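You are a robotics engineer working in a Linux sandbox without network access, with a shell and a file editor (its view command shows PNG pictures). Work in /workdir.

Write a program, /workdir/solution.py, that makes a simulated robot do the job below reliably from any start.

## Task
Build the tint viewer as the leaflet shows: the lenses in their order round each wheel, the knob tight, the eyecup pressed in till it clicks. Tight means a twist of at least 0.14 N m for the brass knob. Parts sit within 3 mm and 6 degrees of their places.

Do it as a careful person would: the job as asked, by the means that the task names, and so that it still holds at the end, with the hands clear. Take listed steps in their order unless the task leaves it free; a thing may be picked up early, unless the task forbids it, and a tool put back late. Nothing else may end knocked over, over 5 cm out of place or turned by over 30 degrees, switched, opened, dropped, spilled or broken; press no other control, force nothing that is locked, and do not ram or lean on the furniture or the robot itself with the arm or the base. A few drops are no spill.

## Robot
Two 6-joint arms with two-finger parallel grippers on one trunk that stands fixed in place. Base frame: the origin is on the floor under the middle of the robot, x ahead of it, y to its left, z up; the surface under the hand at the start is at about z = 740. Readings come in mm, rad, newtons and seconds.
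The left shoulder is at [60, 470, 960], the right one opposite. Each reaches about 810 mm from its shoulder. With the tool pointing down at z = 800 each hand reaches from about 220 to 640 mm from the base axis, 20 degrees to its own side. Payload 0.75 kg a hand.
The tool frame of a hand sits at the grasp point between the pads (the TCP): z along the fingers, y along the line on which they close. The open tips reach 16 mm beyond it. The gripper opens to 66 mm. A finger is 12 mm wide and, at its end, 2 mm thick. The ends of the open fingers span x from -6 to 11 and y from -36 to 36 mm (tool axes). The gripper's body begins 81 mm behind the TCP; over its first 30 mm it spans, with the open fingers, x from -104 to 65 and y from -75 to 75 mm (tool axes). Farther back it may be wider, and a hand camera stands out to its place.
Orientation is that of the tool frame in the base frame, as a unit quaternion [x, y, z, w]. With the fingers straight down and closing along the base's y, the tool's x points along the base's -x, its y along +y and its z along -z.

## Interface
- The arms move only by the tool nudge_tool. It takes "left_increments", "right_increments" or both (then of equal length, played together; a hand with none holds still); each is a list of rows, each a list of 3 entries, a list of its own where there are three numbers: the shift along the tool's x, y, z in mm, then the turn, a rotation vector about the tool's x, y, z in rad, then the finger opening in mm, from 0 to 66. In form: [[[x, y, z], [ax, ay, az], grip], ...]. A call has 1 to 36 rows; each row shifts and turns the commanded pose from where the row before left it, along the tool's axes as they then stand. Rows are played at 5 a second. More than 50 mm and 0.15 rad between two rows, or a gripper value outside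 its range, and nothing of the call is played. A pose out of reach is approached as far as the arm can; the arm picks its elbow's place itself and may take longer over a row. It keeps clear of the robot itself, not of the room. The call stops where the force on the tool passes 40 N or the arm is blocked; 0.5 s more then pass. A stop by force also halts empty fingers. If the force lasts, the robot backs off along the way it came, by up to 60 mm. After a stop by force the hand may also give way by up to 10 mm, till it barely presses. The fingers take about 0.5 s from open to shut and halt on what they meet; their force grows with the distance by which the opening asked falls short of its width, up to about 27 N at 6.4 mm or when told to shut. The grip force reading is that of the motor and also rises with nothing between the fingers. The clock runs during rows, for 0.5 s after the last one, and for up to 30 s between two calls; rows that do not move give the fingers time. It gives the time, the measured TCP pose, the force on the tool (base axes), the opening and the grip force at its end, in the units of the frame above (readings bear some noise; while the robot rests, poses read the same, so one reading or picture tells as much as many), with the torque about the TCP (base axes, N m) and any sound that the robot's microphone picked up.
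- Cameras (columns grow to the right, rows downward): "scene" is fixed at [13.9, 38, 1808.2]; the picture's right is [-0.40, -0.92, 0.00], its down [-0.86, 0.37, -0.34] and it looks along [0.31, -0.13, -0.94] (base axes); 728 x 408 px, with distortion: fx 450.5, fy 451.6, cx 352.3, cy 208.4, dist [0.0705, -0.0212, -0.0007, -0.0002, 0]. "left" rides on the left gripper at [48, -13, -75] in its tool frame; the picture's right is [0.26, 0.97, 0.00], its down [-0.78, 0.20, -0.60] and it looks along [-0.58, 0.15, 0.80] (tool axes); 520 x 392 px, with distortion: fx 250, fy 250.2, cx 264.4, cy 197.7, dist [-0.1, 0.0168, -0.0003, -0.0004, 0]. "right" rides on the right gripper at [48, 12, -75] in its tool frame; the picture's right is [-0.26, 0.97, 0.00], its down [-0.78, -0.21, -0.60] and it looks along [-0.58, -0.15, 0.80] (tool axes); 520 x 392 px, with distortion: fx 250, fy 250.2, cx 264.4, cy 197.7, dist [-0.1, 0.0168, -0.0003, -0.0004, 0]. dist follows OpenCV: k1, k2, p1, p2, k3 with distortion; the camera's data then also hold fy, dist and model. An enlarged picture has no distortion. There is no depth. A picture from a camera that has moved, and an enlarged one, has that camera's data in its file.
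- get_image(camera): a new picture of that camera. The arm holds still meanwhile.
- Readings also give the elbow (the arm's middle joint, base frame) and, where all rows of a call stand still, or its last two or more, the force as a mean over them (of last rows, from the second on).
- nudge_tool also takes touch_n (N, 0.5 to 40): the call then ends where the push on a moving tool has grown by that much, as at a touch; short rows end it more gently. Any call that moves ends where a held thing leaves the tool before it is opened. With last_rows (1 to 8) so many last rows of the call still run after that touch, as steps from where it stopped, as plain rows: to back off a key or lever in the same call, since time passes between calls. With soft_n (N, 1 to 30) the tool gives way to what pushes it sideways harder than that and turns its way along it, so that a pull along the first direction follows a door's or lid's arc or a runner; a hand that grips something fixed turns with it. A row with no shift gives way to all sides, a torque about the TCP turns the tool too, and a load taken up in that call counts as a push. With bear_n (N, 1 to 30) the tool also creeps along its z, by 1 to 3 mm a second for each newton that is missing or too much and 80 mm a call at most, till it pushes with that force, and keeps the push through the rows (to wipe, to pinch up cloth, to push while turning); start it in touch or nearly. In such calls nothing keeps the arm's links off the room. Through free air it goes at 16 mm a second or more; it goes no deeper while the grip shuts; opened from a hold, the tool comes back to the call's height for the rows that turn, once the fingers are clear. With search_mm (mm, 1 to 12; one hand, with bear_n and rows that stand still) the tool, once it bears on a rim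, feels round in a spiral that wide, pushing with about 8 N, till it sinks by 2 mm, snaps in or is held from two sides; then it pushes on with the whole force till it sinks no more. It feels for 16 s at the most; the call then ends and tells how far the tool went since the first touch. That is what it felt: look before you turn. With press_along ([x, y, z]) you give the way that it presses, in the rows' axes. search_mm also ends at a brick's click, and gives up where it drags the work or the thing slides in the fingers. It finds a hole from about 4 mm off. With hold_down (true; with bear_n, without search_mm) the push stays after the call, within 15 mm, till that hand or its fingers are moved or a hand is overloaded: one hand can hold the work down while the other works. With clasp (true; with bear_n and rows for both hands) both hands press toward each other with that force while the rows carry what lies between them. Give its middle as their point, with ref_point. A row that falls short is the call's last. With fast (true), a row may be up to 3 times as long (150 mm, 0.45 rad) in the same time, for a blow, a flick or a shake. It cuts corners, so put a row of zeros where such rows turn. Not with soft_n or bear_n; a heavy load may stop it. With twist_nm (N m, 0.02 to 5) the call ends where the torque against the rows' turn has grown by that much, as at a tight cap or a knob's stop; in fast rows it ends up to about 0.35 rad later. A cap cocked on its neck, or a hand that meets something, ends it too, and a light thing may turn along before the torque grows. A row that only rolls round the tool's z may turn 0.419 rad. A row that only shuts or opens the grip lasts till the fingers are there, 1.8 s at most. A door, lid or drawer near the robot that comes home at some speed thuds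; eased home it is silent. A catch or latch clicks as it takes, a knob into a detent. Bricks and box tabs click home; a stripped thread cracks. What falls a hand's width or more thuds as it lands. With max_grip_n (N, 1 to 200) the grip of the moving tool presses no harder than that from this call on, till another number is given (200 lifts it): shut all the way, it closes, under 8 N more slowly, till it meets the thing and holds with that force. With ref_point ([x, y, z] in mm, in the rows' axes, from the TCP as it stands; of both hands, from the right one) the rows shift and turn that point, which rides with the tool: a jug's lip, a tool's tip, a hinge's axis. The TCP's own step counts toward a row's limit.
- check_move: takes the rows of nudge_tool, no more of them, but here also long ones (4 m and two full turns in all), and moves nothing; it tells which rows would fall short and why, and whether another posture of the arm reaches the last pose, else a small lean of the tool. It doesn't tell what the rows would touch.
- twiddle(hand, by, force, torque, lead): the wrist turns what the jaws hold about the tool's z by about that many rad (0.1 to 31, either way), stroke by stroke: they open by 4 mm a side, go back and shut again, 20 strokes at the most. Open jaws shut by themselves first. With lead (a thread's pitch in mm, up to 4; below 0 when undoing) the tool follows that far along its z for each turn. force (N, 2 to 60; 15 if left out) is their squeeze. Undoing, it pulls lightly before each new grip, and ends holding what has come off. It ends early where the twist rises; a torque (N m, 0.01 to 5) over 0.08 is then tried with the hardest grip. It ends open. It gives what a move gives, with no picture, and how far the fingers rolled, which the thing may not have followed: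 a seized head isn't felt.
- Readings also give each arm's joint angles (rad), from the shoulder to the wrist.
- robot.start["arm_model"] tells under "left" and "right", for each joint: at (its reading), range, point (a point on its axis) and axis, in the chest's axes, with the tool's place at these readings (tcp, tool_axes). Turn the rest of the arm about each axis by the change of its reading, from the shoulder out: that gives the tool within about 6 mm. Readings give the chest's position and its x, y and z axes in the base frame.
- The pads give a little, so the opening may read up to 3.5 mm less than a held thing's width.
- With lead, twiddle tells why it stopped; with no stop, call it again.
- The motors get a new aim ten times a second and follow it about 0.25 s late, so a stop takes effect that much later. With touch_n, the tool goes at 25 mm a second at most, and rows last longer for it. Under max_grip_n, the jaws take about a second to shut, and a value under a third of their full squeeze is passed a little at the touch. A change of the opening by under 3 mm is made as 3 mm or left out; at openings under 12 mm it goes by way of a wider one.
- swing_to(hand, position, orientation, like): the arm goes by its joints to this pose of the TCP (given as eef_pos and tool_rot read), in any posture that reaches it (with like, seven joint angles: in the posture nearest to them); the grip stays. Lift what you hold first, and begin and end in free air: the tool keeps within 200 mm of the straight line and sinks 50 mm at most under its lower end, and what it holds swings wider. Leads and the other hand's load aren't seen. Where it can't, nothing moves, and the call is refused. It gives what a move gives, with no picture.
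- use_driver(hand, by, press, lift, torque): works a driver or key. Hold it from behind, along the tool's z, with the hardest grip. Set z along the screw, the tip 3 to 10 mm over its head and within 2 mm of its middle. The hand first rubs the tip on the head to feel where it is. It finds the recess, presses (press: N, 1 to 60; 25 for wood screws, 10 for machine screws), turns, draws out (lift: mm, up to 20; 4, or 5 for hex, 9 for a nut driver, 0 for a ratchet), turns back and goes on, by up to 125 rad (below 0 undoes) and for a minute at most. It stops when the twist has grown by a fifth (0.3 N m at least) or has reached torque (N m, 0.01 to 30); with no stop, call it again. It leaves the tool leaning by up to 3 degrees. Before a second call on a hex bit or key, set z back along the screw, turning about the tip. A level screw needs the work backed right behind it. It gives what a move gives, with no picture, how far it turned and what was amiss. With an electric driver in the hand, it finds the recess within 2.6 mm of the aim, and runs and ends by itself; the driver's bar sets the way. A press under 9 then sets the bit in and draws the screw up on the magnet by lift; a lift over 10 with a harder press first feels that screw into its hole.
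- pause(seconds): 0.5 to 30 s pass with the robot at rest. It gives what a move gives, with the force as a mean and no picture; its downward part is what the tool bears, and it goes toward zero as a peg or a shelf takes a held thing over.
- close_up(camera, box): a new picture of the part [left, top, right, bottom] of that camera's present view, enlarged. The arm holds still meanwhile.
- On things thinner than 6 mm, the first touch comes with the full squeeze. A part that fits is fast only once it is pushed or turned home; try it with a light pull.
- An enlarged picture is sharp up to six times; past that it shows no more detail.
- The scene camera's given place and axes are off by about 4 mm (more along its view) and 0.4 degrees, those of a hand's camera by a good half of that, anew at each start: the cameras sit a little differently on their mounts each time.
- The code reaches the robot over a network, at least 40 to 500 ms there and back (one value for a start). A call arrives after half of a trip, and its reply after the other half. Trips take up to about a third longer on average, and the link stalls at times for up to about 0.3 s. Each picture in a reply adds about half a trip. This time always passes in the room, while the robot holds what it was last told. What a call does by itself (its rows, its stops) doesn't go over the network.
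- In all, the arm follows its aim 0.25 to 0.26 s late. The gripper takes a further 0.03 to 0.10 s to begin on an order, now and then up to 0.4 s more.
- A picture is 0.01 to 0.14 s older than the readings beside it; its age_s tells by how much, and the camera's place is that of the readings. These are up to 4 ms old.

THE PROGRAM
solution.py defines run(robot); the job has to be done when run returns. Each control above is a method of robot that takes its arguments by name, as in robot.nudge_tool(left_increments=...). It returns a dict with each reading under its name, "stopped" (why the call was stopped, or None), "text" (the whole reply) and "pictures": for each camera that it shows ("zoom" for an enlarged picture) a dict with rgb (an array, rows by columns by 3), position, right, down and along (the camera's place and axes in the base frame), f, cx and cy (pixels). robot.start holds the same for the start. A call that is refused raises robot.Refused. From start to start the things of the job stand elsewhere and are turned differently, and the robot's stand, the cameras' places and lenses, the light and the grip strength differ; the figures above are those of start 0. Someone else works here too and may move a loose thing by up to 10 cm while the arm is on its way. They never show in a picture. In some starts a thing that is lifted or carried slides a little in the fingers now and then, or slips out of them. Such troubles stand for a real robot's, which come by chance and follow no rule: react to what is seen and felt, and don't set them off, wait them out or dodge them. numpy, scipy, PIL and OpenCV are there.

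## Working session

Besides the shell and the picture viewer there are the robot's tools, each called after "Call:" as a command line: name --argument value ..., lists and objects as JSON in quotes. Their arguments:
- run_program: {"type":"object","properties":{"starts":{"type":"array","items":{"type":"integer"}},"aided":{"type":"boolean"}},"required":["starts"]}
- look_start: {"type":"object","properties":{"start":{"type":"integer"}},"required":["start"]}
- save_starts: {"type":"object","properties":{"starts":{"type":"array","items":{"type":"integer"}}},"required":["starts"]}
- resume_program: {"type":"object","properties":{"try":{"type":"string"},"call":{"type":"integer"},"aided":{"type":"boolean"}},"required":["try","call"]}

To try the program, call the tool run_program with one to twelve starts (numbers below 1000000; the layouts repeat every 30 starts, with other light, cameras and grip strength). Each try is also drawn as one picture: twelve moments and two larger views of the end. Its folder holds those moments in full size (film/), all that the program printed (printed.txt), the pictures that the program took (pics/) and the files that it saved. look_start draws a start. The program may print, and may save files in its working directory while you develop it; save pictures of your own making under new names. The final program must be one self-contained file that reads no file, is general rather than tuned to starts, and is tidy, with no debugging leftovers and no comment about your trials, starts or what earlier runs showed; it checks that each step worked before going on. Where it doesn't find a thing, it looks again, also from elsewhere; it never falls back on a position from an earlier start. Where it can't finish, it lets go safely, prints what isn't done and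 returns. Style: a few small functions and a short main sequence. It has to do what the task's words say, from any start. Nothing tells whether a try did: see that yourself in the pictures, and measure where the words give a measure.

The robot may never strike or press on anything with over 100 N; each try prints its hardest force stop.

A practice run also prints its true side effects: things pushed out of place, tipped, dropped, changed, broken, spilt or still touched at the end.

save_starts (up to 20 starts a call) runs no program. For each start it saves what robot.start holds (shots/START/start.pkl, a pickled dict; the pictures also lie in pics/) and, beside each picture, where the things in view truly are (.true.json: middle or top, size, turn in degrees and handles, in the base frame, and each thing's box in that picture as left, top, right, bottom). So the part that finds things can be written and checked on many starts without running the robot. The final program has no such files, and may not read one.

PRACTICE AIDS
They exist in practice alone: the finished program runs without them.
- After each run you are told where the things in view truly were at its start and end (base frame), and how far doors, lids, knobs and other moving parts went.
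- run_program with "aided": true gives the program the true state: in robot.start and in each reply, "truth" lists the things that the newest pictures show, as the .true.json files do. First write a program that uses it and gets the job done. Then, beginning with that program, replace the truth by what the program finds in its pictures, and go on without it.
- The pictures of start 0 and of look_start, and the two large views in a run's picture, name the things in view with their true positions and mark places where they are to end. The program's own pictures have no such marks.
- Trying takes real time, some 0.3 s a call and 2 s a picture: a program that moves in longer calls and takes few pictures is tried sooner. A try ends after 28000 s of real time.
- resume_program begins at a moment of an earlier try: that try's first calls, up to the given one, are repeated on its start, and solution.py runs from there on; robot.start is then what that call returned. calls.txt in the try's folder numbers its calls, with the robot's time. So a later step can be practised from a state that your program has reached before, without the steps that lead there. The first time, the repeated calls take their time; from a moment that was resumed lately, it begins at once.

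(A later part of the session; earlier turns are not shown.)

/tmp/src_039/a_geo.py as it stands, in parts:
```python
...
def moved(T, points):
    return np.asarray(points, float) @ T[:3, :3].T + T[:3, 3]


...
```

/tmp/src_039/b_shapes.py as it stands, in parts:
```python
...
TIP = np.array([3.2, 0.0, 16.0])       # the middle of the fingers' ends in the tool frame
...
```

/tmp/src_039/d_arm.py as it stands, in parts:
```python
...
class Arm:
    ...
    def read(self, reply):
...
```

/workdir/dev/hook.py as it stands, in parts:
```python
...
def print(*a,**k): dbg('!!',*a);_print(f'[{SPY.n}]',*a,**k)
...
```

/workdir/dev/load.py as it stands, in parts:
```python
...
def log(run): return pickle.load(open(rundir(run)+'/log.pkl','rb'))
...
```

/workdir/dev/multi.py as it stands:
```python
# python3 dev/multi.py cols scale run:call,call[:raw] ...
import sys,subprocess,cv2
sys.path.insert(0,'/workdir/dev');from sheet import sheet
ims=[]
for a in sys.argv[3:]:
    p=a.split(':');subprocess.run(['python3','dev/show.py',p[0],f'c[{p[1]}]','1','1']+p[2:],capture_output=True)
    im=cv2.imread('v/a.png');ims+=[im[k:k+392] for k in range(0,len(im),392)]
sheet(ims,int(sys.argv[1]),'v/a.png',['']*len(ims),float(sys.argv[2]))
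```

Call:
resume_program --try "039_start133" --call 191

```text
start 133: the program ran to its end; ended at 516 s after 79 calls; force stops 0; side effects: none; picture: runs/041_start133/film.png
truly, at the start (base frame, mm): tint viewer base middle [500.0, 23.0, 787.0], turned -84.0 degrees; white spacer middle [339.0, 184.0, 755.0], turned -90.0 degrees; white spacer middle [409.0, 184.0, 755.0], turned -90.0 degrees; white spacer middle [339.0, -144.0, 755.0], turned -90.0 degrees; lens wheel middle [533.0, 330.0, 754.0], turned -90.0 degrees; red tint lens middle [407.0, -274.0, 752.0], turned -90.0 degrees; orange tint lens middle [337.0, 382.0, 752.0], turned -90.0 degrees; yellow tint lens middle [316.0, -206.0, 752.0], turned 4.0 degrees; green tint lens middle [413.0, 256.0, 752.0], turned 173.0 degrees; brown tint lens middle [337.0, 314.0, 752.0], turned -90.0 degrees; grey tint lens middle [401.0, -328.0, 752.0], turned -2.0 degrees; lens wheel middle [533.0, -290.0, 754.0], turned -90.0 degrees; blue tint lens middle [407.0, 382.0, 752.0], turned -90.0 degrees; teal tint lens middle [337.0, -342.0, 752.0], turned -90.0 degrees; cream tint lens middle [407.0, 314.0, 752.0], turned -90.0 degrees; pink tint lens middle [378.0, -202.0, 752.0], turned 92.0 degrees
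truly, at the end (base frame, mm): tint viewer base middle [356.0, 18.0, 787.0], turned -85.0 degrees; white spacer middle [339.0, 184.0, 755.0], turned -90.0 degrees; white spacer middle [409.0, 184.0, 755.0], turned -90.0 degrees; lens wheel middle [533.0, 330.0, 754.0], turned -90.0 degrees; red tint lens middle [440.0, -201.0, 752.0], turned -103.0 degrees; orange tint lens middle [337.0, 382.0, 752.0], turned -90.0 degrees; yellow tint lens middle [337.0, -124.0, 752.0], turned 28.0 degrees; green tint lens middle [389.0, 19.0, 771.0], turned 178.0 degrees; brown tint lens middle [337.0, 314.0, 752.0], turned -90.0 degrees; grey tint lens middle [425.0, -272.0, 752.0], turned 2.0 degrees; lens wheel middle [335.0, 16.0, 773.0], turned -27.0 degrees; blue tint lens middle [407.0, 382.0, 752.0], turned -90.0 degrees; teal tint lens middle [401.0, -180.0, 752.0], turned -67.0 degrees; cream tint lens middle [407.0, 314.0, 752.0], turned -90.0 degrees; pink tint lens middle [391.0, -139.0, 752.0], turned 99.0 degrees; purple tint lens middle [352.0, -400.0, 747.0], turned -92.0 degrees
[194] wheel: it is not where it was
[270] real 185 s, cpu 42 s
```

```bash
cd /workdir && cut -c1-130 runs/040_start130/dbg.txt | grep -v "settle\|grip\|work" | head -70;  cut -c1-130 runs/041_start133/dbg.txt | grep -v "settle\|grip\|work\|sight" | head -30
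```

```text
[442 794s] == checkpoint step 15 wheel
[444 795s] inspect WHEEL [319.  17. 789.] 0.26 
[446 808s] tray [-3.7  1.9  0. ] [0. 0. 0.] 0.72
[449 814s] tray [-0.5 -8.9  0. ] [ 0.  0. -0.] 0.68
[449 814s] scan [334.  31. 745.] (0, True, 0.55)
[456 865s]   confirm True 0.71
[456 865s] inspect WHEEL [361.  59. 789.] 0.71 + [365.  60. 780.] tilt 11.6
[458 868s]   sight WHEEL [ 0.1 -0.4  0.5] [-0. -0. -0.] 0.78
[464 875s]   sight WHEEL [0.1 0.2 0.2] [0.  0.  0.2] 0.71
[473 893s] !! wheel: it had to be set down again
[481 904s] inspect WHEEL [319.  17. 789.] 0.37 
[483 917s] tray [-3.8  1.7  0. ] [0. 0. 0.] 0.72
[486 924s] tray [-0.4 -8.8  0. ] [ 0.  0. -0.] 0.66
[486 924s] scan [473. 314. 745.] (0, True, 0.55)
[491 958s] inspect WHEEL [473. 314. 745.] 0.92 + [474. 314. 748.] tilt 0.0
[495 965s]   sight LENS [ 0.1 -0.3  0.3] [ 0. -0. -0.] 0.9
[495 965s] -- again green lens
[499 975s]   sight LENS [-2.1 -0.   4.3] [-4.3  8.9  0. ] 0.96
[499 975s] -- again orange lens
[499 975s] route left lean 0.07 facing 3 -12 from [264.  28. 769.] to [266.  28. 764.] 
[501 981s]   sight LENS [-0.2 -0.4 -0.6] [ 0.2  0.1 -0. ] 0.92
[507 988s]   sight LENS [ 0.1 -0.1 -0.3] [-0.3 -0.1  0.1] 0.9
[511 994s]   hold True [-0.3 -0.2 -0.2] [-0.  -0.1 -0.2] 0.84 gap 38.4
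[515 1000s]   lower 9>9.2(1.1) 3>2.1(1.0) -2>-0.1(0.9) | [-0.3 -0.8 -0.1] [-0.2 -0.1 -0.1]
[519 1005s]   sight LENS [-0.   0.1  0.7] [ 0. -0.  0.] 0.92
[522 1008s]   sight LENS [-1.   0.9  1.3] [-0. -0. -0.] 0.89
[522 1008s] -- again brown lens
[525 1012s]   sight LENS [ 1.6 -0.  -3.1] [0. 0. 0.] 0.65
[525 1012s] -- again red lens
[525 1012s] route left lean 0.0 facing -59 -74 from [306.  69. 761.] to [305.  69. 764.] 
[527 1017s]   sight LENS [-1.5  0.7  4.1] [-0. -0. -0.] 0.86
[534 1026s]   sight LENS [ 0.  -0.  -0.5] [-0. -0. -0.] 0.89
[538 1031s]   hold True [0.  0.2 0.4] [ 0.   0.1 -0. ] 0.87 gap 38.4
[542 1037s]   lower 9>9.9(0.5) 3>2.3(0.8) -2>-0.1(0.6) | [-0.1 -0.6 -0.1] [-0.1 -0.  -0.1]
[546 1042s]   sight LENS [ 0.  -0.4  0.8] [-0. -0. -0.] 0.9
[550 1050s]   sight LENS [-3.3 -3.   4.9] [-11.6  10.5   0. ] 0.91
[550 1050s] -- again yellow lens
[550 1050s] route right lean 0.21 facing 31 46 from [278. -25. 769.] to [281. -22. 764.] 
[552 1054s]   sight LENS [-0.1  0.2 -0.5] [-0. -0.  0.] 0.92
[558 1062s]   sight LENS [-0.1  0.1 -0.3] [-0. -0.  0.] 0.83
[562 1067s]   hold True [ 0.8 -0.4 -1. ] [-0.9 -1.4  0. ] 0.82 gap 38.6
[566 1074s]   lower 9>8.6(0.9) 3>2.8(1.0) -2>-0.5(0.4) | [-0.4  0.  -0.5] [-0.   0.   0.1]
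[570 1079s]   sight LENS [ 1.  -0.7  0.5] [ 0. -0. -0.] 0.9
[574 1086s]   sight LENS [-1.1  0.6  2.3] [-0. -0. -0.] 0.9
[574 1086s] -- again grey lens
[574 1086s] route left lean 0.0 facing -45 -59 from [474. 314. 746.] to [319.  17. 789.] 
[576 1092s]   sight WHEEL [ 0.2 -0.1 -0. ] [-0.  0. -0.] 0.82
[582 1100s]   sight WHEEL [-0.1 -0.2  0.3] [ 0.  0. -0.] 0.85
[586 1109s]   hold True [ 0.8 -0.1 -0.1] [-0.  -0.3 -0.1] 0.64 gap 29.1
[595 1130s]   lower 48>47.9(1.1) 42>42.4(0.3) 36>35.0(0.7) 30>30.2(0.2) 24>24.3(0.1) 18>18.1(0.3) 6>6.0(0.3) -2>1.3(0.4) | [ 0.1 -
[599 1134s]   sight WHEEL [-0.1  0.3  1.3] [-0.  -0.   0.8] 0.69
[599 1134s] == checkpoint step 16 pink lens
[599 1134s] route right lean 0.0 facing 45 77 from [ 355. -206.  746.] to [334. -35. 789.] 
[602 1142s]   sight LENS [-1.4 -9.6 -0.2] [-0. -0. -0.] 0.92
[608 1149s]   sight LENS [-0.2  0.  -0.3] [ 0. -0. -0.] 0.89
[612 1157s]   hold True [-0.4  0.  -0.3] [ 0.  -0.1 -0. ] 0.88 gap 38.4
[616 1163s]   lower 9>8.4(0.9) 3>3.0(0.1) -2>-0.9(0.1) | [ 0.1 -0.  -0.9] [ 0.2 -0.1 -0.1]
[620 1168s]   sight LENS [-1.7 -0.5  0.7] [ 0. -0. -0.] 0.91
[620 1168s] !! real 457 s, cpu 132 s
[191 0s] == checkpoint step 6 wheel
[191 0s] route right lean 0.0 facing 15 79 from [ 536. -286.  745.] to [338.  17. 764.] 
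[194 340s] !! wheel: it is not where it was
[203 354s] inspect WHEEL [338.  17. 764.] 0.17 
[205 366s] tray [4.5 0.2 0. ] [ 0.   0.  -2.3] 0.7
[208 372s] tray [-1.1 -1.6  0. ] [0.  0.  2.3] 0.71
[208 372s] scan [ 536. -286.  745.] (0, True, 0.55)
[212 400s] inspect WHEEL [ 518. -262.  745.] 0.97 + [ 519. -260.  748.] tilt 0.0
[212 400s] route right lean 0.0 facing 16 79 from [ 519. -260.  746.] to [338.  17. 764.] 
[224 421s]   hold True [-0.1  0.8  0.1] [0.1 0.1 0. ] 0.78 gap 29.0
[245 476s]   lower 74>71.1(1.4) 74>75.1(0.5) 68>70.1(1.6) 62>63.5(2.5) 56>58.4(2.9) 50>54.4(3.3) W50>51.2(3.5) 44>49.7(3.5) W44>43
[249 481s] == checkpoint step 7 green lens
[249 481s] route left lean 0.0 facing -30 -25 from [413. 261. 746.] to [390.  24. 764.] 
[262 505s]   hold True [ 0.  -0.1  0.1] [-0.1 -0.  -0. ] 0.86 gap 38.4
[266 511s]   lower 9>8.9(0.7) 3>3.6(0.8) -2>-1.0(0.7) | [-0.1 -0.7 -1. ] [-0.1 -0.1 -0.1]
[270 516s] !! real 185 s, cpu 42 s
```

```bash
cd /workdir && sed -n 43,86p runs/039_start133/dbg.txt | cut -c1-140; cat > /tmp/s13.py <<'EOF'
exec(open('/workdir/dev/load.py').read())
L=log('039_start133');C={e['n']:e for e in L if e['kind']=='call'}
for e in L:
    if e['kind']=='play' and 84<e['n']<168 and e['side']=='right':
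        print(e['n'],C[e['n']]['r']['t'],C[e['n']]['args'],'tip',moved(e['pose'],TIP).round(),'q',e['q'],'lag',(e['aim']-e['q']),e['force'])
EOF
python3 /tmp/s13.py; ls runs/039_start133/film
```

```text
[95 174s] inspect SPACER [ 342. -140.  751.] 0.86 + [ 341. -140.  757.] tilt 0.0
[97 179s]   sight LENS [-0.   0.   0.3] [-0.   0.1  0. ] 0.93
[99 183s]   sight LENS [ 0.1 -0.2 -0.2] [ 0. -0. -0.] 0.9
[101 186s]   sight LENS [-0.1 -0.1  0.1] [-0.  0.  0.] 0.91
[103 189s]   sight LENS [0.2 0.1 0.3] [ 0. -0. -0.] 0.92
[105 192s]   sight LENS [0.4 0.1 0.3] [-0. -0.  0.] 0.94
[107 196s]   sight LENS [ 0.1  0.1 -0.2] [ 0. -0.  0.] 0.96
[110 201s]   sight LENS [-0.1  0.   0.1] [ 0. -0. -0.] 0.88
[112 204s]   sight LENS [ 0.1 -0.2  0.4] [ 0.  0. -0.] 0.9
[114 206s]   sight LENS [-0.1 -0.2 -0.1] [ 0. -0.  0.] 0.9
[116 209s]   sight LENS [-0.2  0.1  0.1] [ 0. -0.  0.] 0.93
[118 211s]   sight LENS [-0.1  0.1  0.4] [ 0. -0. -0.] 0.91
[120 214s]   sight LENS [-0.1 -0.1  0.3] [ 0. -0. -0.] 0.85
[120 214s] names cream:l:406,319:252,250,225 blue:l:405,388:83,116,212 green:l:413,261:102,192,106 orange:l:335,387:250,162,95 black:l:395,4
[120 214s] == checkpoint step 3 base
[122 218s]   work [ 0.3  0.1 -0.2] [0.  0.  0.1] post 0.1 wheel 6.7 [0.8]
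[122 218s] work_place [-145.   -5.] [483.38  26.09 754.81] 6.7
[122 218s] work_place [-145.   -5.] [483.38  26.09 754.81] 6.7
[124 221s]   work [0.1 0.  0.1] [0.  0.  0.1] post 0.1 wheel 6.8 [0.83]
[130 230s]   settle 0 [ 0.   0.6 -1.8] [-0.1  0.1  0.4]
[131 230s]   work [ 0.  -0.   0.5] [ 0.  0. -0.] post -0.0 wheel 6.8 [0.65]
[132 232s]   grip 0 gap 9.6 [-0.4 -0.1 -0.7] [0.  0.  0.2]
[145 250s]   settle 0 [-1.9 -0.2 -0.9] [ 0.2  0.1 -0.2]
[147 253s]   grip 19 gap 19.6 [ 0.   0.2 -0. ] [0. 0. 0.]
[151 258s]   work [ 2.9 -4.4  0.8] [-0.2 -0.1 -2.9] post -2.9 wheel 3.7 [0.75]
[154 262s] adjust 1.5 max 4.5
[156 266s] adjust 1.9 max 4.4
[160 276s] adjust 1.2 max 4.4
[162 279s] adjust 1.4 max 4.4
[162 279s] == checkpoint step 4 spacer
[162 279s] route right lean 0.0 facing 45 49 from [ 341. -140.  753.] to [338.  17. 756.] 
[164 283s]   sight SPACER [-0.2 -1.1 -0.9] [ 0. -0. -0.] 0.95
[169 290s]   settle 0 [ 0.3 -0.2 -0.3] [-0.1 -0.1 -0.1]
[170 290s]   sight SPACER [-0.5  0.3 -0.5] [ 0. -0. -0.] 0.92
[171 292s]   grip 0 gap 24.7 [-0.   0.   0.1] [0.1 0.1 0.1]
[174 297s]   hold True [0.2 0.1 0.2] [0.1 0.  0. ] 0.95 gap 24.7
[175 297s]   work [-0.2  0.2 -0. ] [ 0.  0. -0.] post -0.0 wheel 3.6 [0.95]
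[176 300s]   settle 0 [0.8 0.2 0.3] [ 0.1 -0.   0.1]
[184 320s]   lower 82>82.3(0.8) 76>76.2(0.6) 70>69.8(0.6) 64>66.5(0.6) 58>65.3(0.3) W58>60.3(0.3) 52>60.2(0.1) W52>58.7(0.2) 59>58.7(0.3) | 
[185 322s]   grip 35 gap 34.7 [-0.1 -0.1 -1.9] [-0.2  0.2  0.1]
[188 325s]   sight SPACER [-0.4 -0.   1.5] [ 0. -0. -0.] 0.96
[188 325s] == checkpoint step 5 squaring up
[191 332s]   work [ 0.2 -0.4 -0.1] [0. 0. 0.] post 0.0 wheel 3.6 [0.75]
[191 332s] == checkpoint step 6 wheel
86 159.1 {'right_increments': 12} tip [ 252. -245.  864.] q [ 0.89 -0.09  2.33 -0.08  0.77  0.  ] lag [ 0.   -0.    0.   -0.   -0.01 -0.  ] [0.2 0.6 0.1]
88 162.9 {'right_increments': 11} tip [ 326. -337.  865.] q [ 0.49 -0.09  2.33 -0.08  0.77 -0.  ] lag [ 0.   -0.    0.   -0.   -0.01  0.  ] [0.4 0.2 1.2]
90 166.8 {'right_increments': 12} tip [ 351. -166.  867.] q [ 0.83  0.26  1.85 -0.07  0.9  -0.03] lag [ 0.   -0.01  0.   -0.   -0.01  0.  ] [ 0.4 -0.4  1.7]
92 170.2 {'right_increments': 10} tip [ 277. -188.  867.] q [ 0.93  0.08  2.11 -0.07  0.82 -0.03] lag [ 0.   -0.   -0.   -0.   -0.    0.01] [-1.3  0.4  1.8]
94 174.4 {'right_increments': 14} tip [ 329. -219.  869.] q [ 0.7   0.14  2.02  0.09  0.92 -1.16] lag [-0. -0.  0.  0.  0. -0.] [0.4 0.3 1.5]
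96 179.4 {'right_increments': 18} tip [ 273. -396.  864.] q [ 0.37 -0.32  2.56 -0.09  0.77  0.03] lag [ 0.   -0.    0.01 -0.   -0.01  0.  ] [-0.3  0.2  1.5]
98 182.6 {'right_increments': 9} tip [ 261. -353.  867.] q [ 0.56 -0.3   2.54 -0.08  0.78  0.03] lag [ 0.   -0.    0.   -0.   -0.01  0.  ] [-0.4  0.2  0.3]
100 185.8 {'right_increments': 9} tip [ 324. -336.  866.] q [ 0.49 -0.09  2.33 -0.08  0.77 -0.  ] lag [-0. -0.  0. -0. -0.  0.] [ 0.  -0.6  2.2]
102 189.1 {'right_increments': 9} tip [ 332. -292.  866.] q [ 0.6  -0.01  2.23 -0.08  0.79 -0.  ] lag [ 0.   -0.    0.01  0.   -0.01 -0.  ] [ 0.6 -0.3  1.8]
104 192.4 {'right_increments': 10} tip [ 250. -246.  867.] q [ 0.89 -0.1   2.33 -0.08  0.78 -0.  ] lag [ 0.    0.    0.01  0.   -0.01  0.  ] [-0.9  0.1  1.6]
106 195.6 {'right_increments': 9} tip [ 308. -234.  866.] q [ 0.78  0.04  2.16 -0.08  0.81 -0.02] lag [ 0.   -0.    0.    0.   -0.01  0.  ] [0.1 0.  0.8]
108 198.9 {'right_increments': 10} tip [ 291. -398.  960.] q [ 0.32 -0.34  2.21 -0.06  1.28  0.21] lag [-0.01 -0.02  0.    0.    0.   -0.  ] [ 2.2  0.7 -0.8]
158 272.2 {'right_increments': 3} tip [ 291. -398.  960.] q [ 0.32 -0.34  2.21 -0.06  1.28  0.22] lag [-0.   -0.01 -0.    0.   -0.01 -0.01] [-0.5  1.   0.1]
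159 275.7 {'right_increments': 14} tip [344. -49. 886.] q [ 1.    0.61  1.21 -0.06  1.35 -0.73] lag [ 0.01 -0.01 -0.   -0.   -0.    0.01] [-1.9 -3.2 -0.4]
161 279.4 {'right_increments': 11} tip [268.  -1. 871.] q [ 1.22  0.55  1.38 -0.22  1.1   0.76] lag [ 0.   -0.04  0.   -0.   -0.01  0.  ] [ 1.3  4.6 -0.6]
163 283.1 {'right_increments': 10} tip [ 341. -140.  810.] q [ 0.88  0.49  1.7  -0.06  0.98 -0.01] lag [ 0.   -0.01  0.   -0.   -0.01  0.  ] [ 0.3 -0.1  0.5]
165 284.9 {'right_increments': 3} tip [ 341. -141.  795.] q [ 0.88  0.52  1.71 -0.06  0.93 -0.  ] lag [ 0.   -0.    0.    0.   -0.01 -0.  ] [-0.4 -0.8  0.3]
166 286.2 {'right_increments': 3} tip [ 341. -141.  780.] q [ 0.88  0.54  1.72 -0.06  0.89 -0.01] lag [ 0. -0. -0.  0. -0.  0.] [-0.5  0.5  1.2]
167 287.7 {'right_increments': 3} tip [ 341. -141.  764.] q [ 0.88  0.58  1.72 -0.06  0.86 -0.01] lag [ 0. -0. -0.  0. -0.  0.] [0.7 0.7 1.8]
00_0s.png
01_57s.png
02_97s.png
03_159s.png
04_253s.png
05_420s.png
06_587s.png
07_832s.png
08_1030s.png
09_1274s.png
10_1498s.png
11_1804s.png
```

```bash
cd /workdir && sed -i 's/84<e\[.n.\]<168/183<e["n"]<200/' /tmp/s13.py && python3 /tmp/s13.py; python3 dev/multi.py 3 1 039_start133:164,170,191,194,204,206:raw; python3 - <<'EOF'
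import cv2,numpy as np
a=cv2.imread('/workdir/v/a.png')
f=[cv2.imread(f'/workdir/runs/039_start133/film/{n}.png') for n in ('03_159s','04_253s','05_420s')]
print(f[0].shape)
h,w=f[0].shape[:2]
f=np.hstack([cv2.resize(x[int(.22*h):int(.68*h),int(.38*w):int(.75*w)],(520,392),interpolation=cv2.INTER_CUBIC) for x in f])
cv2.imwrite('/workdir/v/a.png',np.vstack([a,f]))
EOF
```

```text
184 320.1 {'right_increments': 3} tip [338.  17. 817.] q [ 1.06  0.91  0.89 -0.05  1.36  0.11] lag [ 0.   -0.   -0.01 -0.    0.   -0.  ] [-0.2 -1.4  0.9]
185 321.6 {'right_increments': 3, 'max_grip_n': 200} tip [338.  17. 815.] q [ 1.06  0.92  0.88 -0.05  1.37  0.11] lag [ 0.   -0.01 -0.01 -0.   -0.    0.  ] [-0.2 -1.2  1. ]
186 323.4 {'right_increments': 5} tip [338.  18. 831.] q [ 1.06  0.9   0.85 -0.05  1.41  0.11] lag [ 0.   -0.04 -0.    0.   -0.    0.  ] [ 2.8  5.4 -0.3]
187 324.7 {'right_increments': 3} tip [337.  17. 864.] q [ 1.06  0.87  0.81 -0.05  1.49  0.11] lag [ 0.   -0.04 -0.02  0.    0.01  0.  ] [ 0.8  1.1 -0.3]
189 329.4 {'right_increments': 17} tip [ 291. -400.  960.] q [ 0.31 -0.33  2.2  -0.06  1.3   0.21] lag [ 0.   -0.02  0.01 -0.   -0.01  0.01] [2.4 1.2 0.2]
193 340.3 {'right_increments': 12} tip [ 537. -286.  808.] q [ 0.38  0.72  1.28 -0.06  1.17  0.02] lag [ 0.   -0.01  0.01 -0.   -0.01  0.  ] [1.2 0.5 1.3]
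198 346.3 {'right_increments': 5} tip [ 538. -286.  824.] q [ 0.38  0.7   1.25 -0.06  1.21  0.01] lag [ 0.   -0.04 -0.   -0.   -0.01  0.  ] [ 1.1  1.2 -1.6]
199 347.6 {'right_increments': 3} tip [ 538. -286.  858.] q [ 0.38  0.65  1.22 -0.06  1.29  0.02] lag [ 0.   -0.04 -0.01  0.   -0.    0.  ] [ 0.4 -0.6 -1.2]
(400, 640, 3)
```

View /workdir/v/a.png

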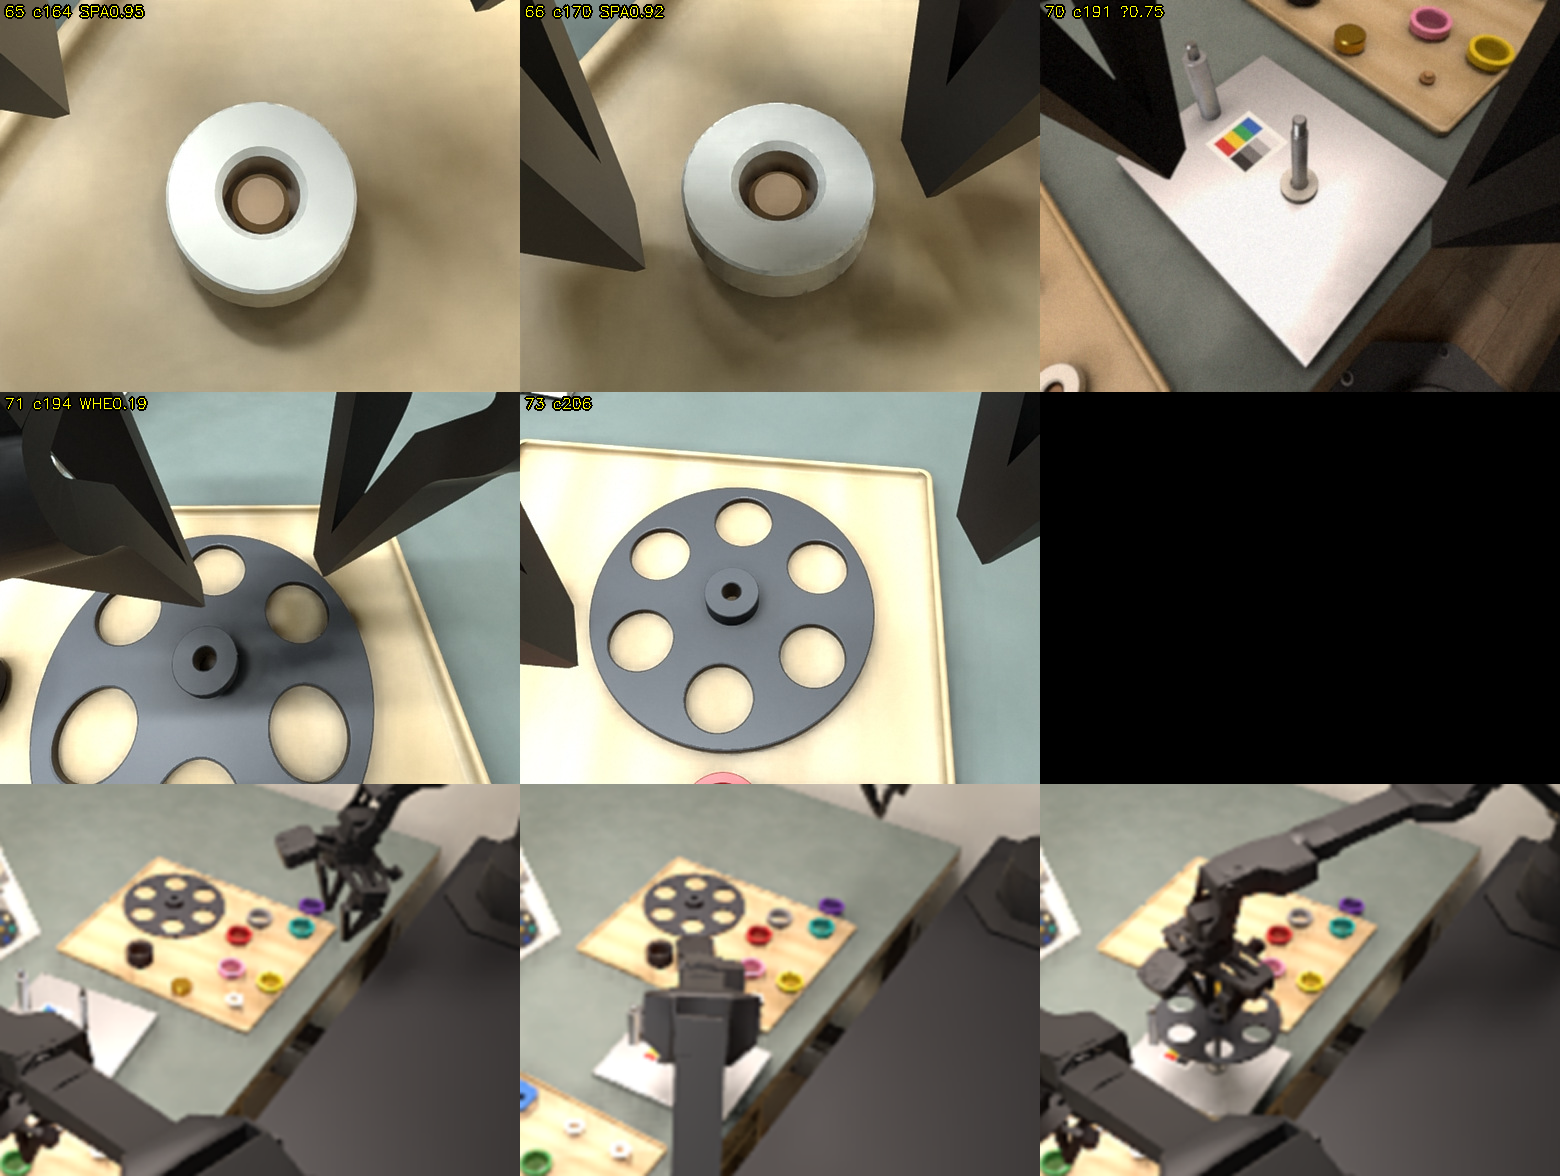

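```bash
cd /workdir && wc -l src/*.py && cat src/f_bench.py
```

```text
   64 src/a_geo.py
  172 src/b_shapes.py
  202 src/c_view.py
  233 src/d_arm.py
  124 src/e_calib.py
  377 src/f_bench.py
  156 src/g_plan.py
  305 src/h_handle.py
  141 src/i_main.py
 1774 total


# ---------------------------------------------------------------- what is where

STOCK = {WHEEL: 2, BRIDGE: 1, EYECUP: 1, LENS: 12, KNOB: 1, SPACER: 3}
STANDS = {BRIDGE: 10, SPACER: 6}       # these parts lie on stands of this height in the trays
BERTHS = ((66, 35), (66, -35))         # where there is room for a wheel in the left tray and in the right one
COLOURS = {"green": (97, 183, 98), "brown": (153, 105, 76), "grey": (185, 177, 165), "red": (245, 86, 81),
           "orange": (240, 159, 91), "yellow": (250, 245, 125), "pink": (253, 200, 222), "purple": (152, 99, 188),
           "black": (86, 80, 72), "blue": (82, 115, 205), "teal": (73, 200, 180), "cream": (238, 236, 220)}
PAINTS = {WHEEL: (95, 92, 91), BRIDGE: (80, 133, 208), EYECUP: (72, 68, 66), KNOB: (185, 138, 37),
          SPACER: (245, 245, 242)}
CRUISE = 878.0                         # the height at which the fingers' ends pass over everything
OVERVIEW = [(-20, 0, 0), (0, -100, 0.5), (-60, 80, -0.6), (-60, -190, 0), (60, 0, 1), (60, -190, -0.6)]
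COMPASS = polar(1, np.arange(120) * np.pi / 60)


class Part:
    """A thing that lies loose, or rides on a parent: another part or an arm."""

    def __init__(self, shape, T, colour=None, viewer=None, fallen=False):
        self.shape, self.local, self.parent = shape, T, None
        self.colour, self.viewer, self.fallen, self.name = colour, viewer, fallen, None

    def pose(self):
        return self.local if self.parent is None else self.parent.pose() @ self.local

    def middle(self):
        return moved(self.pose(), self.shape.middle)

    def put(self, T, parent=None):
        self.parent, self.local = parent, T if parent is None else inv(parent.pose()) @ T


def extent(shape, T):
    """How far a part's footprint reaches in each direction of the compass."""
    return (moved(T, shape.skin)[:, :2] @ COMPASS).max(0)


def apart(a, b):
    """The gap between two footprints."""
    return (-a - np.roll(b, len(b) // 2)).max(-1)


def overlap(a, b):
    """Whether the footprints of two (shape, pose) pairs overlap."""
    return apart(extent(*a), extent(*b)) < 0


def raised(T, height):
    return frame((0, 0, height)) @ T


def within_reach(arm, T):
    """T, drawn in toward the arm as far as its reach demands."""
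    while arm.stretch(T) > 596:
        T = upright(*polar(-2, arm.bearing(moved(T, WRIST))), 0) @ T
    return T


def cruising(arm, T):
    """The pose above T at which the tool may travel."""
    return within_reach(arm, raised(T, max(0, CRUISE - moved(T, TIP)[2])))


def turn_toward(arm, T):
    """The turn from the arm's direction after which its camera faces the upper side of a slanting part."""
    back = -T[:2, 2] if T[2, 2] > -0.01 else T[:2, 2]
    return np.clip(wrapped(np.arctan2(back[1], back[0]) - arm.bearing(T[:3, 3])), -1.9, 1.9) * (norm(back) > 0.3)


def park(arm):
    if norm(difference(arm.pose(), parking(arm))[:3]) > 40:
        arm.go(cruising(arm, arm.pose()), parking(arm))


class Bench:
    """The arms and all that is known about the things before them."""

    def __init__(self, arms):
        self.arms, self.parts, self.stands, self.trays = arms, [], [], []
        self.calibration = self.base = self.top = None        # `top`: the base, or the last wheel on it
        self.lost, self.blocked = [], []                      # where parts went missing; tool poses that did not work
        self.shaken = False

    def set_up(self):
        """Calibrates the arms, and finds the base, the wheels and the trays."""
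        self.calibration, base, wheels = calibrate(self.arms)
        self.base = self.top = Part(BASE, base)
        self.parts = [self.base] + [Part(WHEEL, T) for T in wheels]
        self.trays = [self.find_tray(upright(*T[:2, 3] - berth, TABLE)) for T, berth in zip(wheels, BERTHS)]
        if any(T is None for T in self.trays):
            raise Mishap("a tray is nowhere to be seen")

    def front(self):
        """Where the table's top safely begins, a little before the trays."""
        return min(T[0, 3] for T in self.trays) - 200

    def things(self, *but):
        return [(p.shape, p.pose()) for p in self.parts if p not in but]

    def family(self, part):
        """A part and all that rides on it."""
        return [part] + [kin for p in self.parts if p.parent is part for kin in self.family(p)]

    def whole(self, part, shapes=tuple(STOCK)):
        """One shape for a part and those things of these shapes that ride on it."""
        kin = [p for p in self.family(part) if p is part or p.shape in shapes]
        return joined([(p.shape, inv(part.pose()) @ p.pose()) for p in kin])

    def loose(self, shape):
        return [p for p in self.parts if p.shape is shape and not isinstance(p.parent, Part)]

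    def top_lenses(self):
        return [p for p in self.parts if p.shape is LENS and p.parent is self.top]

    def held(self, arm):
        return next((p for p in self.parts if p.parent is arm), None)

    def other(self, arm):
        return self.arms[1 - self.arms.index(arm)]

    def nearest(self, point):
        return min(self.arms, key=lambda arm: norm(point[:2] - arm.shoulder[:2]))

    def forget(self, part):
        self.parts.remove(part)
        self.lost.append(part.middle())

    def obstacles(self, part, T):
        """Points on all that stands near a pose and might be in the way of fingers that hold the part there."""
        own = part.shape.skin[part.shape.skin[:, 2] > 40]
        things = self.things(part) + self.stands + [(RIM, tray) for tray in self.trays]
        points = np.vstack([moved(T, own)] + [moved(pose, shape.skin) for shape, pose in things])
        high = points[:, 2] > moved(T, part.shape.skin)[:, 2].min() - 6
        return points[high & (norm(points[:, :2] - T[:2, 3], axis=1) < 220)]

    def lowest(self, arm, part, T):
        """The lowest pose over T at which a held part and the hand stay well clear of everything."""
        points, own = self.obstacles(part, T @ part.local), moved(T @ part.local, part.shape.skin)
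        under = points[norm(points[:, :2] - own[:, :2].mean(0), axis=1) < part.shape.radius + 12, 2]
        T = raised(T, under.max(initial=FLOOR) + 14 - own[:, 2].min())
        while clearance(T, part.shape.width + 10, points) < 8:
            T = raised(T, 8)
        return T

    def low_way(self, arm, part, T):
        """Poses by which a held part gets to T no higher than need be, so that it would not fall far."""
        n = int(max(norm(difference(T, arm.pose())[:2]) / 60, 1)) + 1
        path = arm.pose(np.linspace(arm.q, arm.need(T), 3 * n + 1))
        heights = [self.lowest(arm, part, raised(P, -100))[2, 3] for P in path]
        way = [raised(P, max(heights[max(k - 3, 0):k + 4]) - P[2, 3]) for k, P in enumerate(path) if k % 3 == 0]
        return [within_reach(arm, P) for P in way]

    def travel(self, arm, T):
        """Takes one hand over everything to a pose, with the other one out of its way."""
        park(self.other(arm))
        start, part, way = arm.pose(), self.held(arm), []
        if norm(difference(T, start)[:2]) > 20:
            way = self.low_way(arm, part, T) if part else [cruising(arm, start), cruising(arm, T)]
            way = way[int(way[0][2, 3] < start[2, 3] + 8):len(way) - int(way[-1][2, 3] < T[2, 3] + 8)]
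        arm.go(*way, T, pace=30 if part else 40, learn=0.3)

    def watch(self, arm, point, distance, turn=0.0, lean=0.15):
        """Points an empty hand's camera at a point, past the wheels, turned about so far from the arm's direction."""
        def hindrance(T):
            return arm.joints(T) is None, sum(self.screened(point, (T @ arm.camera)[:3, 3], m) for m in (0, 12))

        poses = [reachable(arm, functools.partial(arm.vantage, point, distance, arm.bearing(point) + turn + more), lean)
                 for more in (0, 0.7, -0.7, 1.4, -1.4)]
        arm.opening = 66.0
        self.travel(arm, within_reach(arm, min(poses, key=hindrance)))

    def screened(self, point, eye, margin):
        """Whether the wheels on the base hide a point that lies lower than they do."""
        point, eye = moved(inv(self.top.pose()), [point, eye])
        return self.top is not self.base and point[2] < 0 and STACK.hides(point[None], eye, margin)[0]

    def find_tray(self, guess):
        """The pose of the tray that lies about there; None if it does not show."""
        arm = self.nearest(guess[:3, 3])
        for facing in (0, 0.7, -0.7):
            self.watch(arm, guess[:3, 3], 400, facing - arm.bearing(guess[:3, 3]), -0.1)
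            T, quality = arm.look().locate(TRAY, guess, 110, spins(np.arange(-0.32, 0.33, 0.04)), others=self.things())
            if quality > 0.45:
                return upright(*T[:2, 3], TABLE, heading(T))
        return None

    def follow_trays(self):
        """Looks whether a tray has been moved: then its stands have gone with it, and its parts may have slid."""
        for k, old in enumerate(self.trays):
            T, tray = self.find_tray(old), (TRAY, old)
            if T is not None and norm(difference(T, old) * (1, 1, 0, 0, 0, 150)) > 20:
                self.stands = [(shape, T @ inv(old) @ pose if overlap(tray, (shape, pose)) else pose)
                               for shape, pose in self.stands]
                fitted = self.family(self.base)
                self.parts = [p for p in self.parts if p in fitted or not overlap(tray, (p.shape, p.pose()))]
                self.trays[k], self.lost = T, []

    def sight(self, arm, part):
        """Measures a part that is about where it should be, and tells whether it is."""
        if part is self.top:
            return self.sight_work(arm)
        view = arm.look(part.middle(), part.shape.radius + 13)
        turns = UNTURNED if part.shape.repeat == ROUND else WAVERING
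        T, quality = view.measure(part.shape, part.pose(), 12, turns, self.things(*self.family(part)))
        if quality > 0.45:
            part.put(T, part.parent)
        return quality > 0.45

    def sight_work(self, arm):
        """Measures where the assembly is by its top part, then how the base is turned under it."""
        base, top = self.base, self.top
        view = arm.look(top.middle(), 125)
        T, quality = view.locate(self.whole(top), top.pose(), 12, WAVERING, UPRIGHT, self.things(*self.family(top)))
        if quality < 0.45:
            return False
        base.put(frame(T[:3, 3] - top.pose()[:3, 3]) @ base.pose())
        if top is not base:
            others = self.things(base, *(p for p in self.family(base) if p.shape is BRIDGE))
            turns = spins(np.arange(-0.2, 0.21, 0.025))
            under, quality = view.locate(self.whole(base, [BRIDGE]), base.pose(), 1, turns, PINNED, others)
            if quality > 0.45:
                base.put(upright(*base.pose()[:3, 3], heading(under)))
        top.put(upright(*T[:3, 3], heading(T)), top.parent)
        self.shaken = False
        return True

    def find_work(self, arm):
        """Finds the assembly with an empty hand, also if someone has moved it."""
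        point = self.top.pose()[:3, 3]
        for shift in [None, *AROUND]:
            if shift is not None:
                self.watch(arm, point + (*shift, 0), 400, lean=0.0)
                T, quality = arm.look().spot(self.whole(self.base), self.base.pose(), 130)
                if quality < 0.4:
                    continue
                self.base.put(upright(*T[:2, 3], PLATE, heading(T)))
            self.watch(arm, self.top.pose()[:3, 3], 270, lean=0.0)
            if self.sight_work(arm):
                return
        raise Unfinished("the base is nowhere to be seen")

    def missing(self):
        return [shape for shape, count in STOCK.items() if sum(p.shape is shape for p in self.parts) < count]

    def colours(self, shape):
        """The colours that a missing part of this shape may have."""
        known = [p.name for p in self.parts]
        return [PAINTS[shape]] if shape in PAINTS else [rgb for name, rgb in COLOURS.items() if name not in known]

    def is_new(self, shape, T):
        return all(norm(moved(T, shape.middle) - p.middle()) > 12 for p in self.parts if p.shape is shape)

    def has_room(self, shape, T):
        """Whether a part can lie in this pose: neither in the table nor in a part that is known."""
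        skin = moved(T, shape.skin)
        inside = np.any([other.holds(moved(inv(pose), skin)) for other, pose in self.things()], 0)
        return self.is_new(shape, T) and inside.mean() < 0.1 and skin[:, 2].min() > TABLE - 8

    def confirm(self, arm, shape, T):
        """Tells whether a part shows in the same pose from another side too."""
        point = moved(T, shape.middle)
        for turn in (0.8, -0.8):
            self.watch(arm, point, 240, turn_toward(arm, T) + turn)
            view = arm.look(point, shape.radius + 14)
            view.favour(self.colours(shape), point)
            again, quality = view.measure(shape, T, 9, others=self.things())
            if quality > 0.5:
                return norm(moved(again, shape.middle) - point) < 7
        return False

    def inspect(self, shape, guess, fallen=True, least=0.55):
        """Takes a close, slanting look at what may be a part; notes it if it fits well enough, and tells so."""
        point = moved(guess, shape.middle)
        arm = self.nearest(point)
        self.watch(arm, point, 240, turn_toward(arm, guess))
        view = arm.look(point, shape.radius + (22 if fallen else 14))
        view.favour(self.colours(shape), point)
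        T, quality = view.measure(shape, guess, 14, shape.yaws(), self.things())
        if fallen and quality < 0.85:
            tumbled = view.tumble(shape, guess, self.things())
            T, quality = tumbled if tumbled[1] > quality + 0.03 else (T, quality)
        sure = quality > (0.88 if fallen else 0.8)
        if quality < least or not self.has_room(shape, T) or not (sure or self.confirm(arm, shape, T)):
            return False
        self.parts.append(Part(shape, T, view.colour(shape, T), arm, fallen))
        if shape in STANDS and not fallen:
            self.stands.append((shape, raised(T, -STANDS[shape])))
        return True

    def guesses(self, view, point, fallen):
        """The (shape, pose) pairs of what may be missing parts in a picture of this point, likeliest first."""
        view.ignore(self.things() + [(TRAY, T) for T in self.trays])
        view.confine(self.front(), self.front() + 390, TABLE)
        guesses, floor = [], upright(*point[:2], FLOOR)
        for shape in self.missing():
            view.favour(self.colours(shape), point)
            if fallen:
                peaks = [peak for T, radius in ((floor, 135), (raised(self.top.pose(), 10), 70))
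                         for peak in view.search(shape, T, radius, shape.tumbles(), (), 2 + shape.radius / 20, True)]
            else:
                peaks = view.search(shape, raised(floor, STANDS.get(shape, 0)), 220, shape.yaws(), spacing=4)
            guesses += [(score, shape, T) for score, T in peaks if score > (0.25 if fallen else 0.4)]
        return [guess[1:] for guess in sorted(guesses, key=lambda guess: -guess[0])]

    def scan(self, point, turn, fallen, least):
        """Searches one picture for the parts that are missing, and inspects the likeliest places."""
        arm, seen, misses = self.nearest(point), [], 0
        self.watch(arm, point, 370, turn, 0.0)
        view = arm.look(point, 110) if fallen else arm.look()
        for shape, T in self.guesses(view, point, fallen):
            middle = moved(T, shape.middle)
            if misses == 3 or shape not in self.missing():
                continue
            fresh = all(norm(middle - place) > reach or kind not in (shape, None) for kind, place, reach in seen)
            if fresh and self.is_new(shape, T) and not self.screened(middle, view.eye, -8):
                found = self.inspect(shape, T if fallen else view.fit(shape, T)[0], fallen, least)
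                seen.append((None if found else shape, middle, shape.radius + 8))
                misses += not found

    def viewpoints(self):
        """Where and how to look: wide over the trays, or closely where a part was lost; then closely everywhere."""
        middle = np.mean([T[1, 3] for T in self.trays])
        near = [np.r_[lost[:2], FLOOR] for lost in self.lost] + [self.top.middle()]
        grid = [np.r_[self.front() + x, middle + y, FLOOR] for x in (90, 270) for y in range(-380, 381, 190)]
        if self.lost:
            grid.sort(key=lambda point: norm(point - self.lost[0]))
            yield from ((point, turn, True, 0.55) for turn in (0, 0.9, -0.9) for point in near)
        else:
            for (x, y, turn), (T, side) in itertools.product(OVERVIEW, zip(self.trays, (1, -1))):
                yield T[:3, 3] + (x, y * side, FLOOR - TABLE), turn * side, False, 0.7
        yield from ((point, turn, True, least) for turn, least in ((0.4, 0.55), (-0.6, 0.48)) for point in near + grid)

    def review_lenses(self):
        """Checks that no lens has been moved and so been counted twice."""
        for lens in sorted(self.loose(LENS), key=lambda lens: lens.middle()[1]):
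            arm = self.nearest(lens.middle())
            self.watch(arm, lens.middle(), 240)
            if not self.sight(arm, lens):
                self.forget(lens)

    def survey(self):
        """Looks from one place after the other until all parts are known."""
        if self.lost and self.missing():
            self.follow_trays()
        for viewpoint in self.viewpoints():
            if self.missing():
                self.scan(*viewpoint)
        if self.missing():
            raise Unfinished("a part is nowhere to be seen")
        self.lost = []
        if any(lens.name is None for lens in self.loose(LENS)):
            self.review_lenses()
            if self.missing():
                raise Mishap("a lens has been moved")
            self.name_lenses()

    def name_lenses(self):
        """Gives each lens the name of its colour, allowing for the two cameras' casts."""
        lenses, names = [p for p in self.parts if p.shape is LENS], np.array(list(COLOURS))
        miss = np.array([p.colour for p in lenses])[:, None] - np.log(np.array(list(COLOURS.values())) + 8)
        named = np.array([names == p.name for p in lenses])
        for _ in range(3):
            rows, columns = linear_sum_assignment((miss ** 2).sum(2) - 99 * named)
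            for same in ([p.viewer is arm for p in lenses] for arm in self.arms):
                miss[same] -= np.median(miss[rows, columns][same], 0) if sum(same) > 2 else 0
        for lens, name in zip(lenses, names[columns]):
            lens.name = name

    def find(self, shape, seat, name=None):
        """A loose part of this kind: the one in a hand, else one that has fallen, else the nearest to its seat."""
        if shape in self.missing():
            self.inspect(shape, seat)
        self.survey()
        parts = [p for p in self.loose(shape) if p.name == name]
        return min(parts, key=lambda p: (p.parent is None, not p.fallen, norm(p.middle() - seat[:3, 3])))
```

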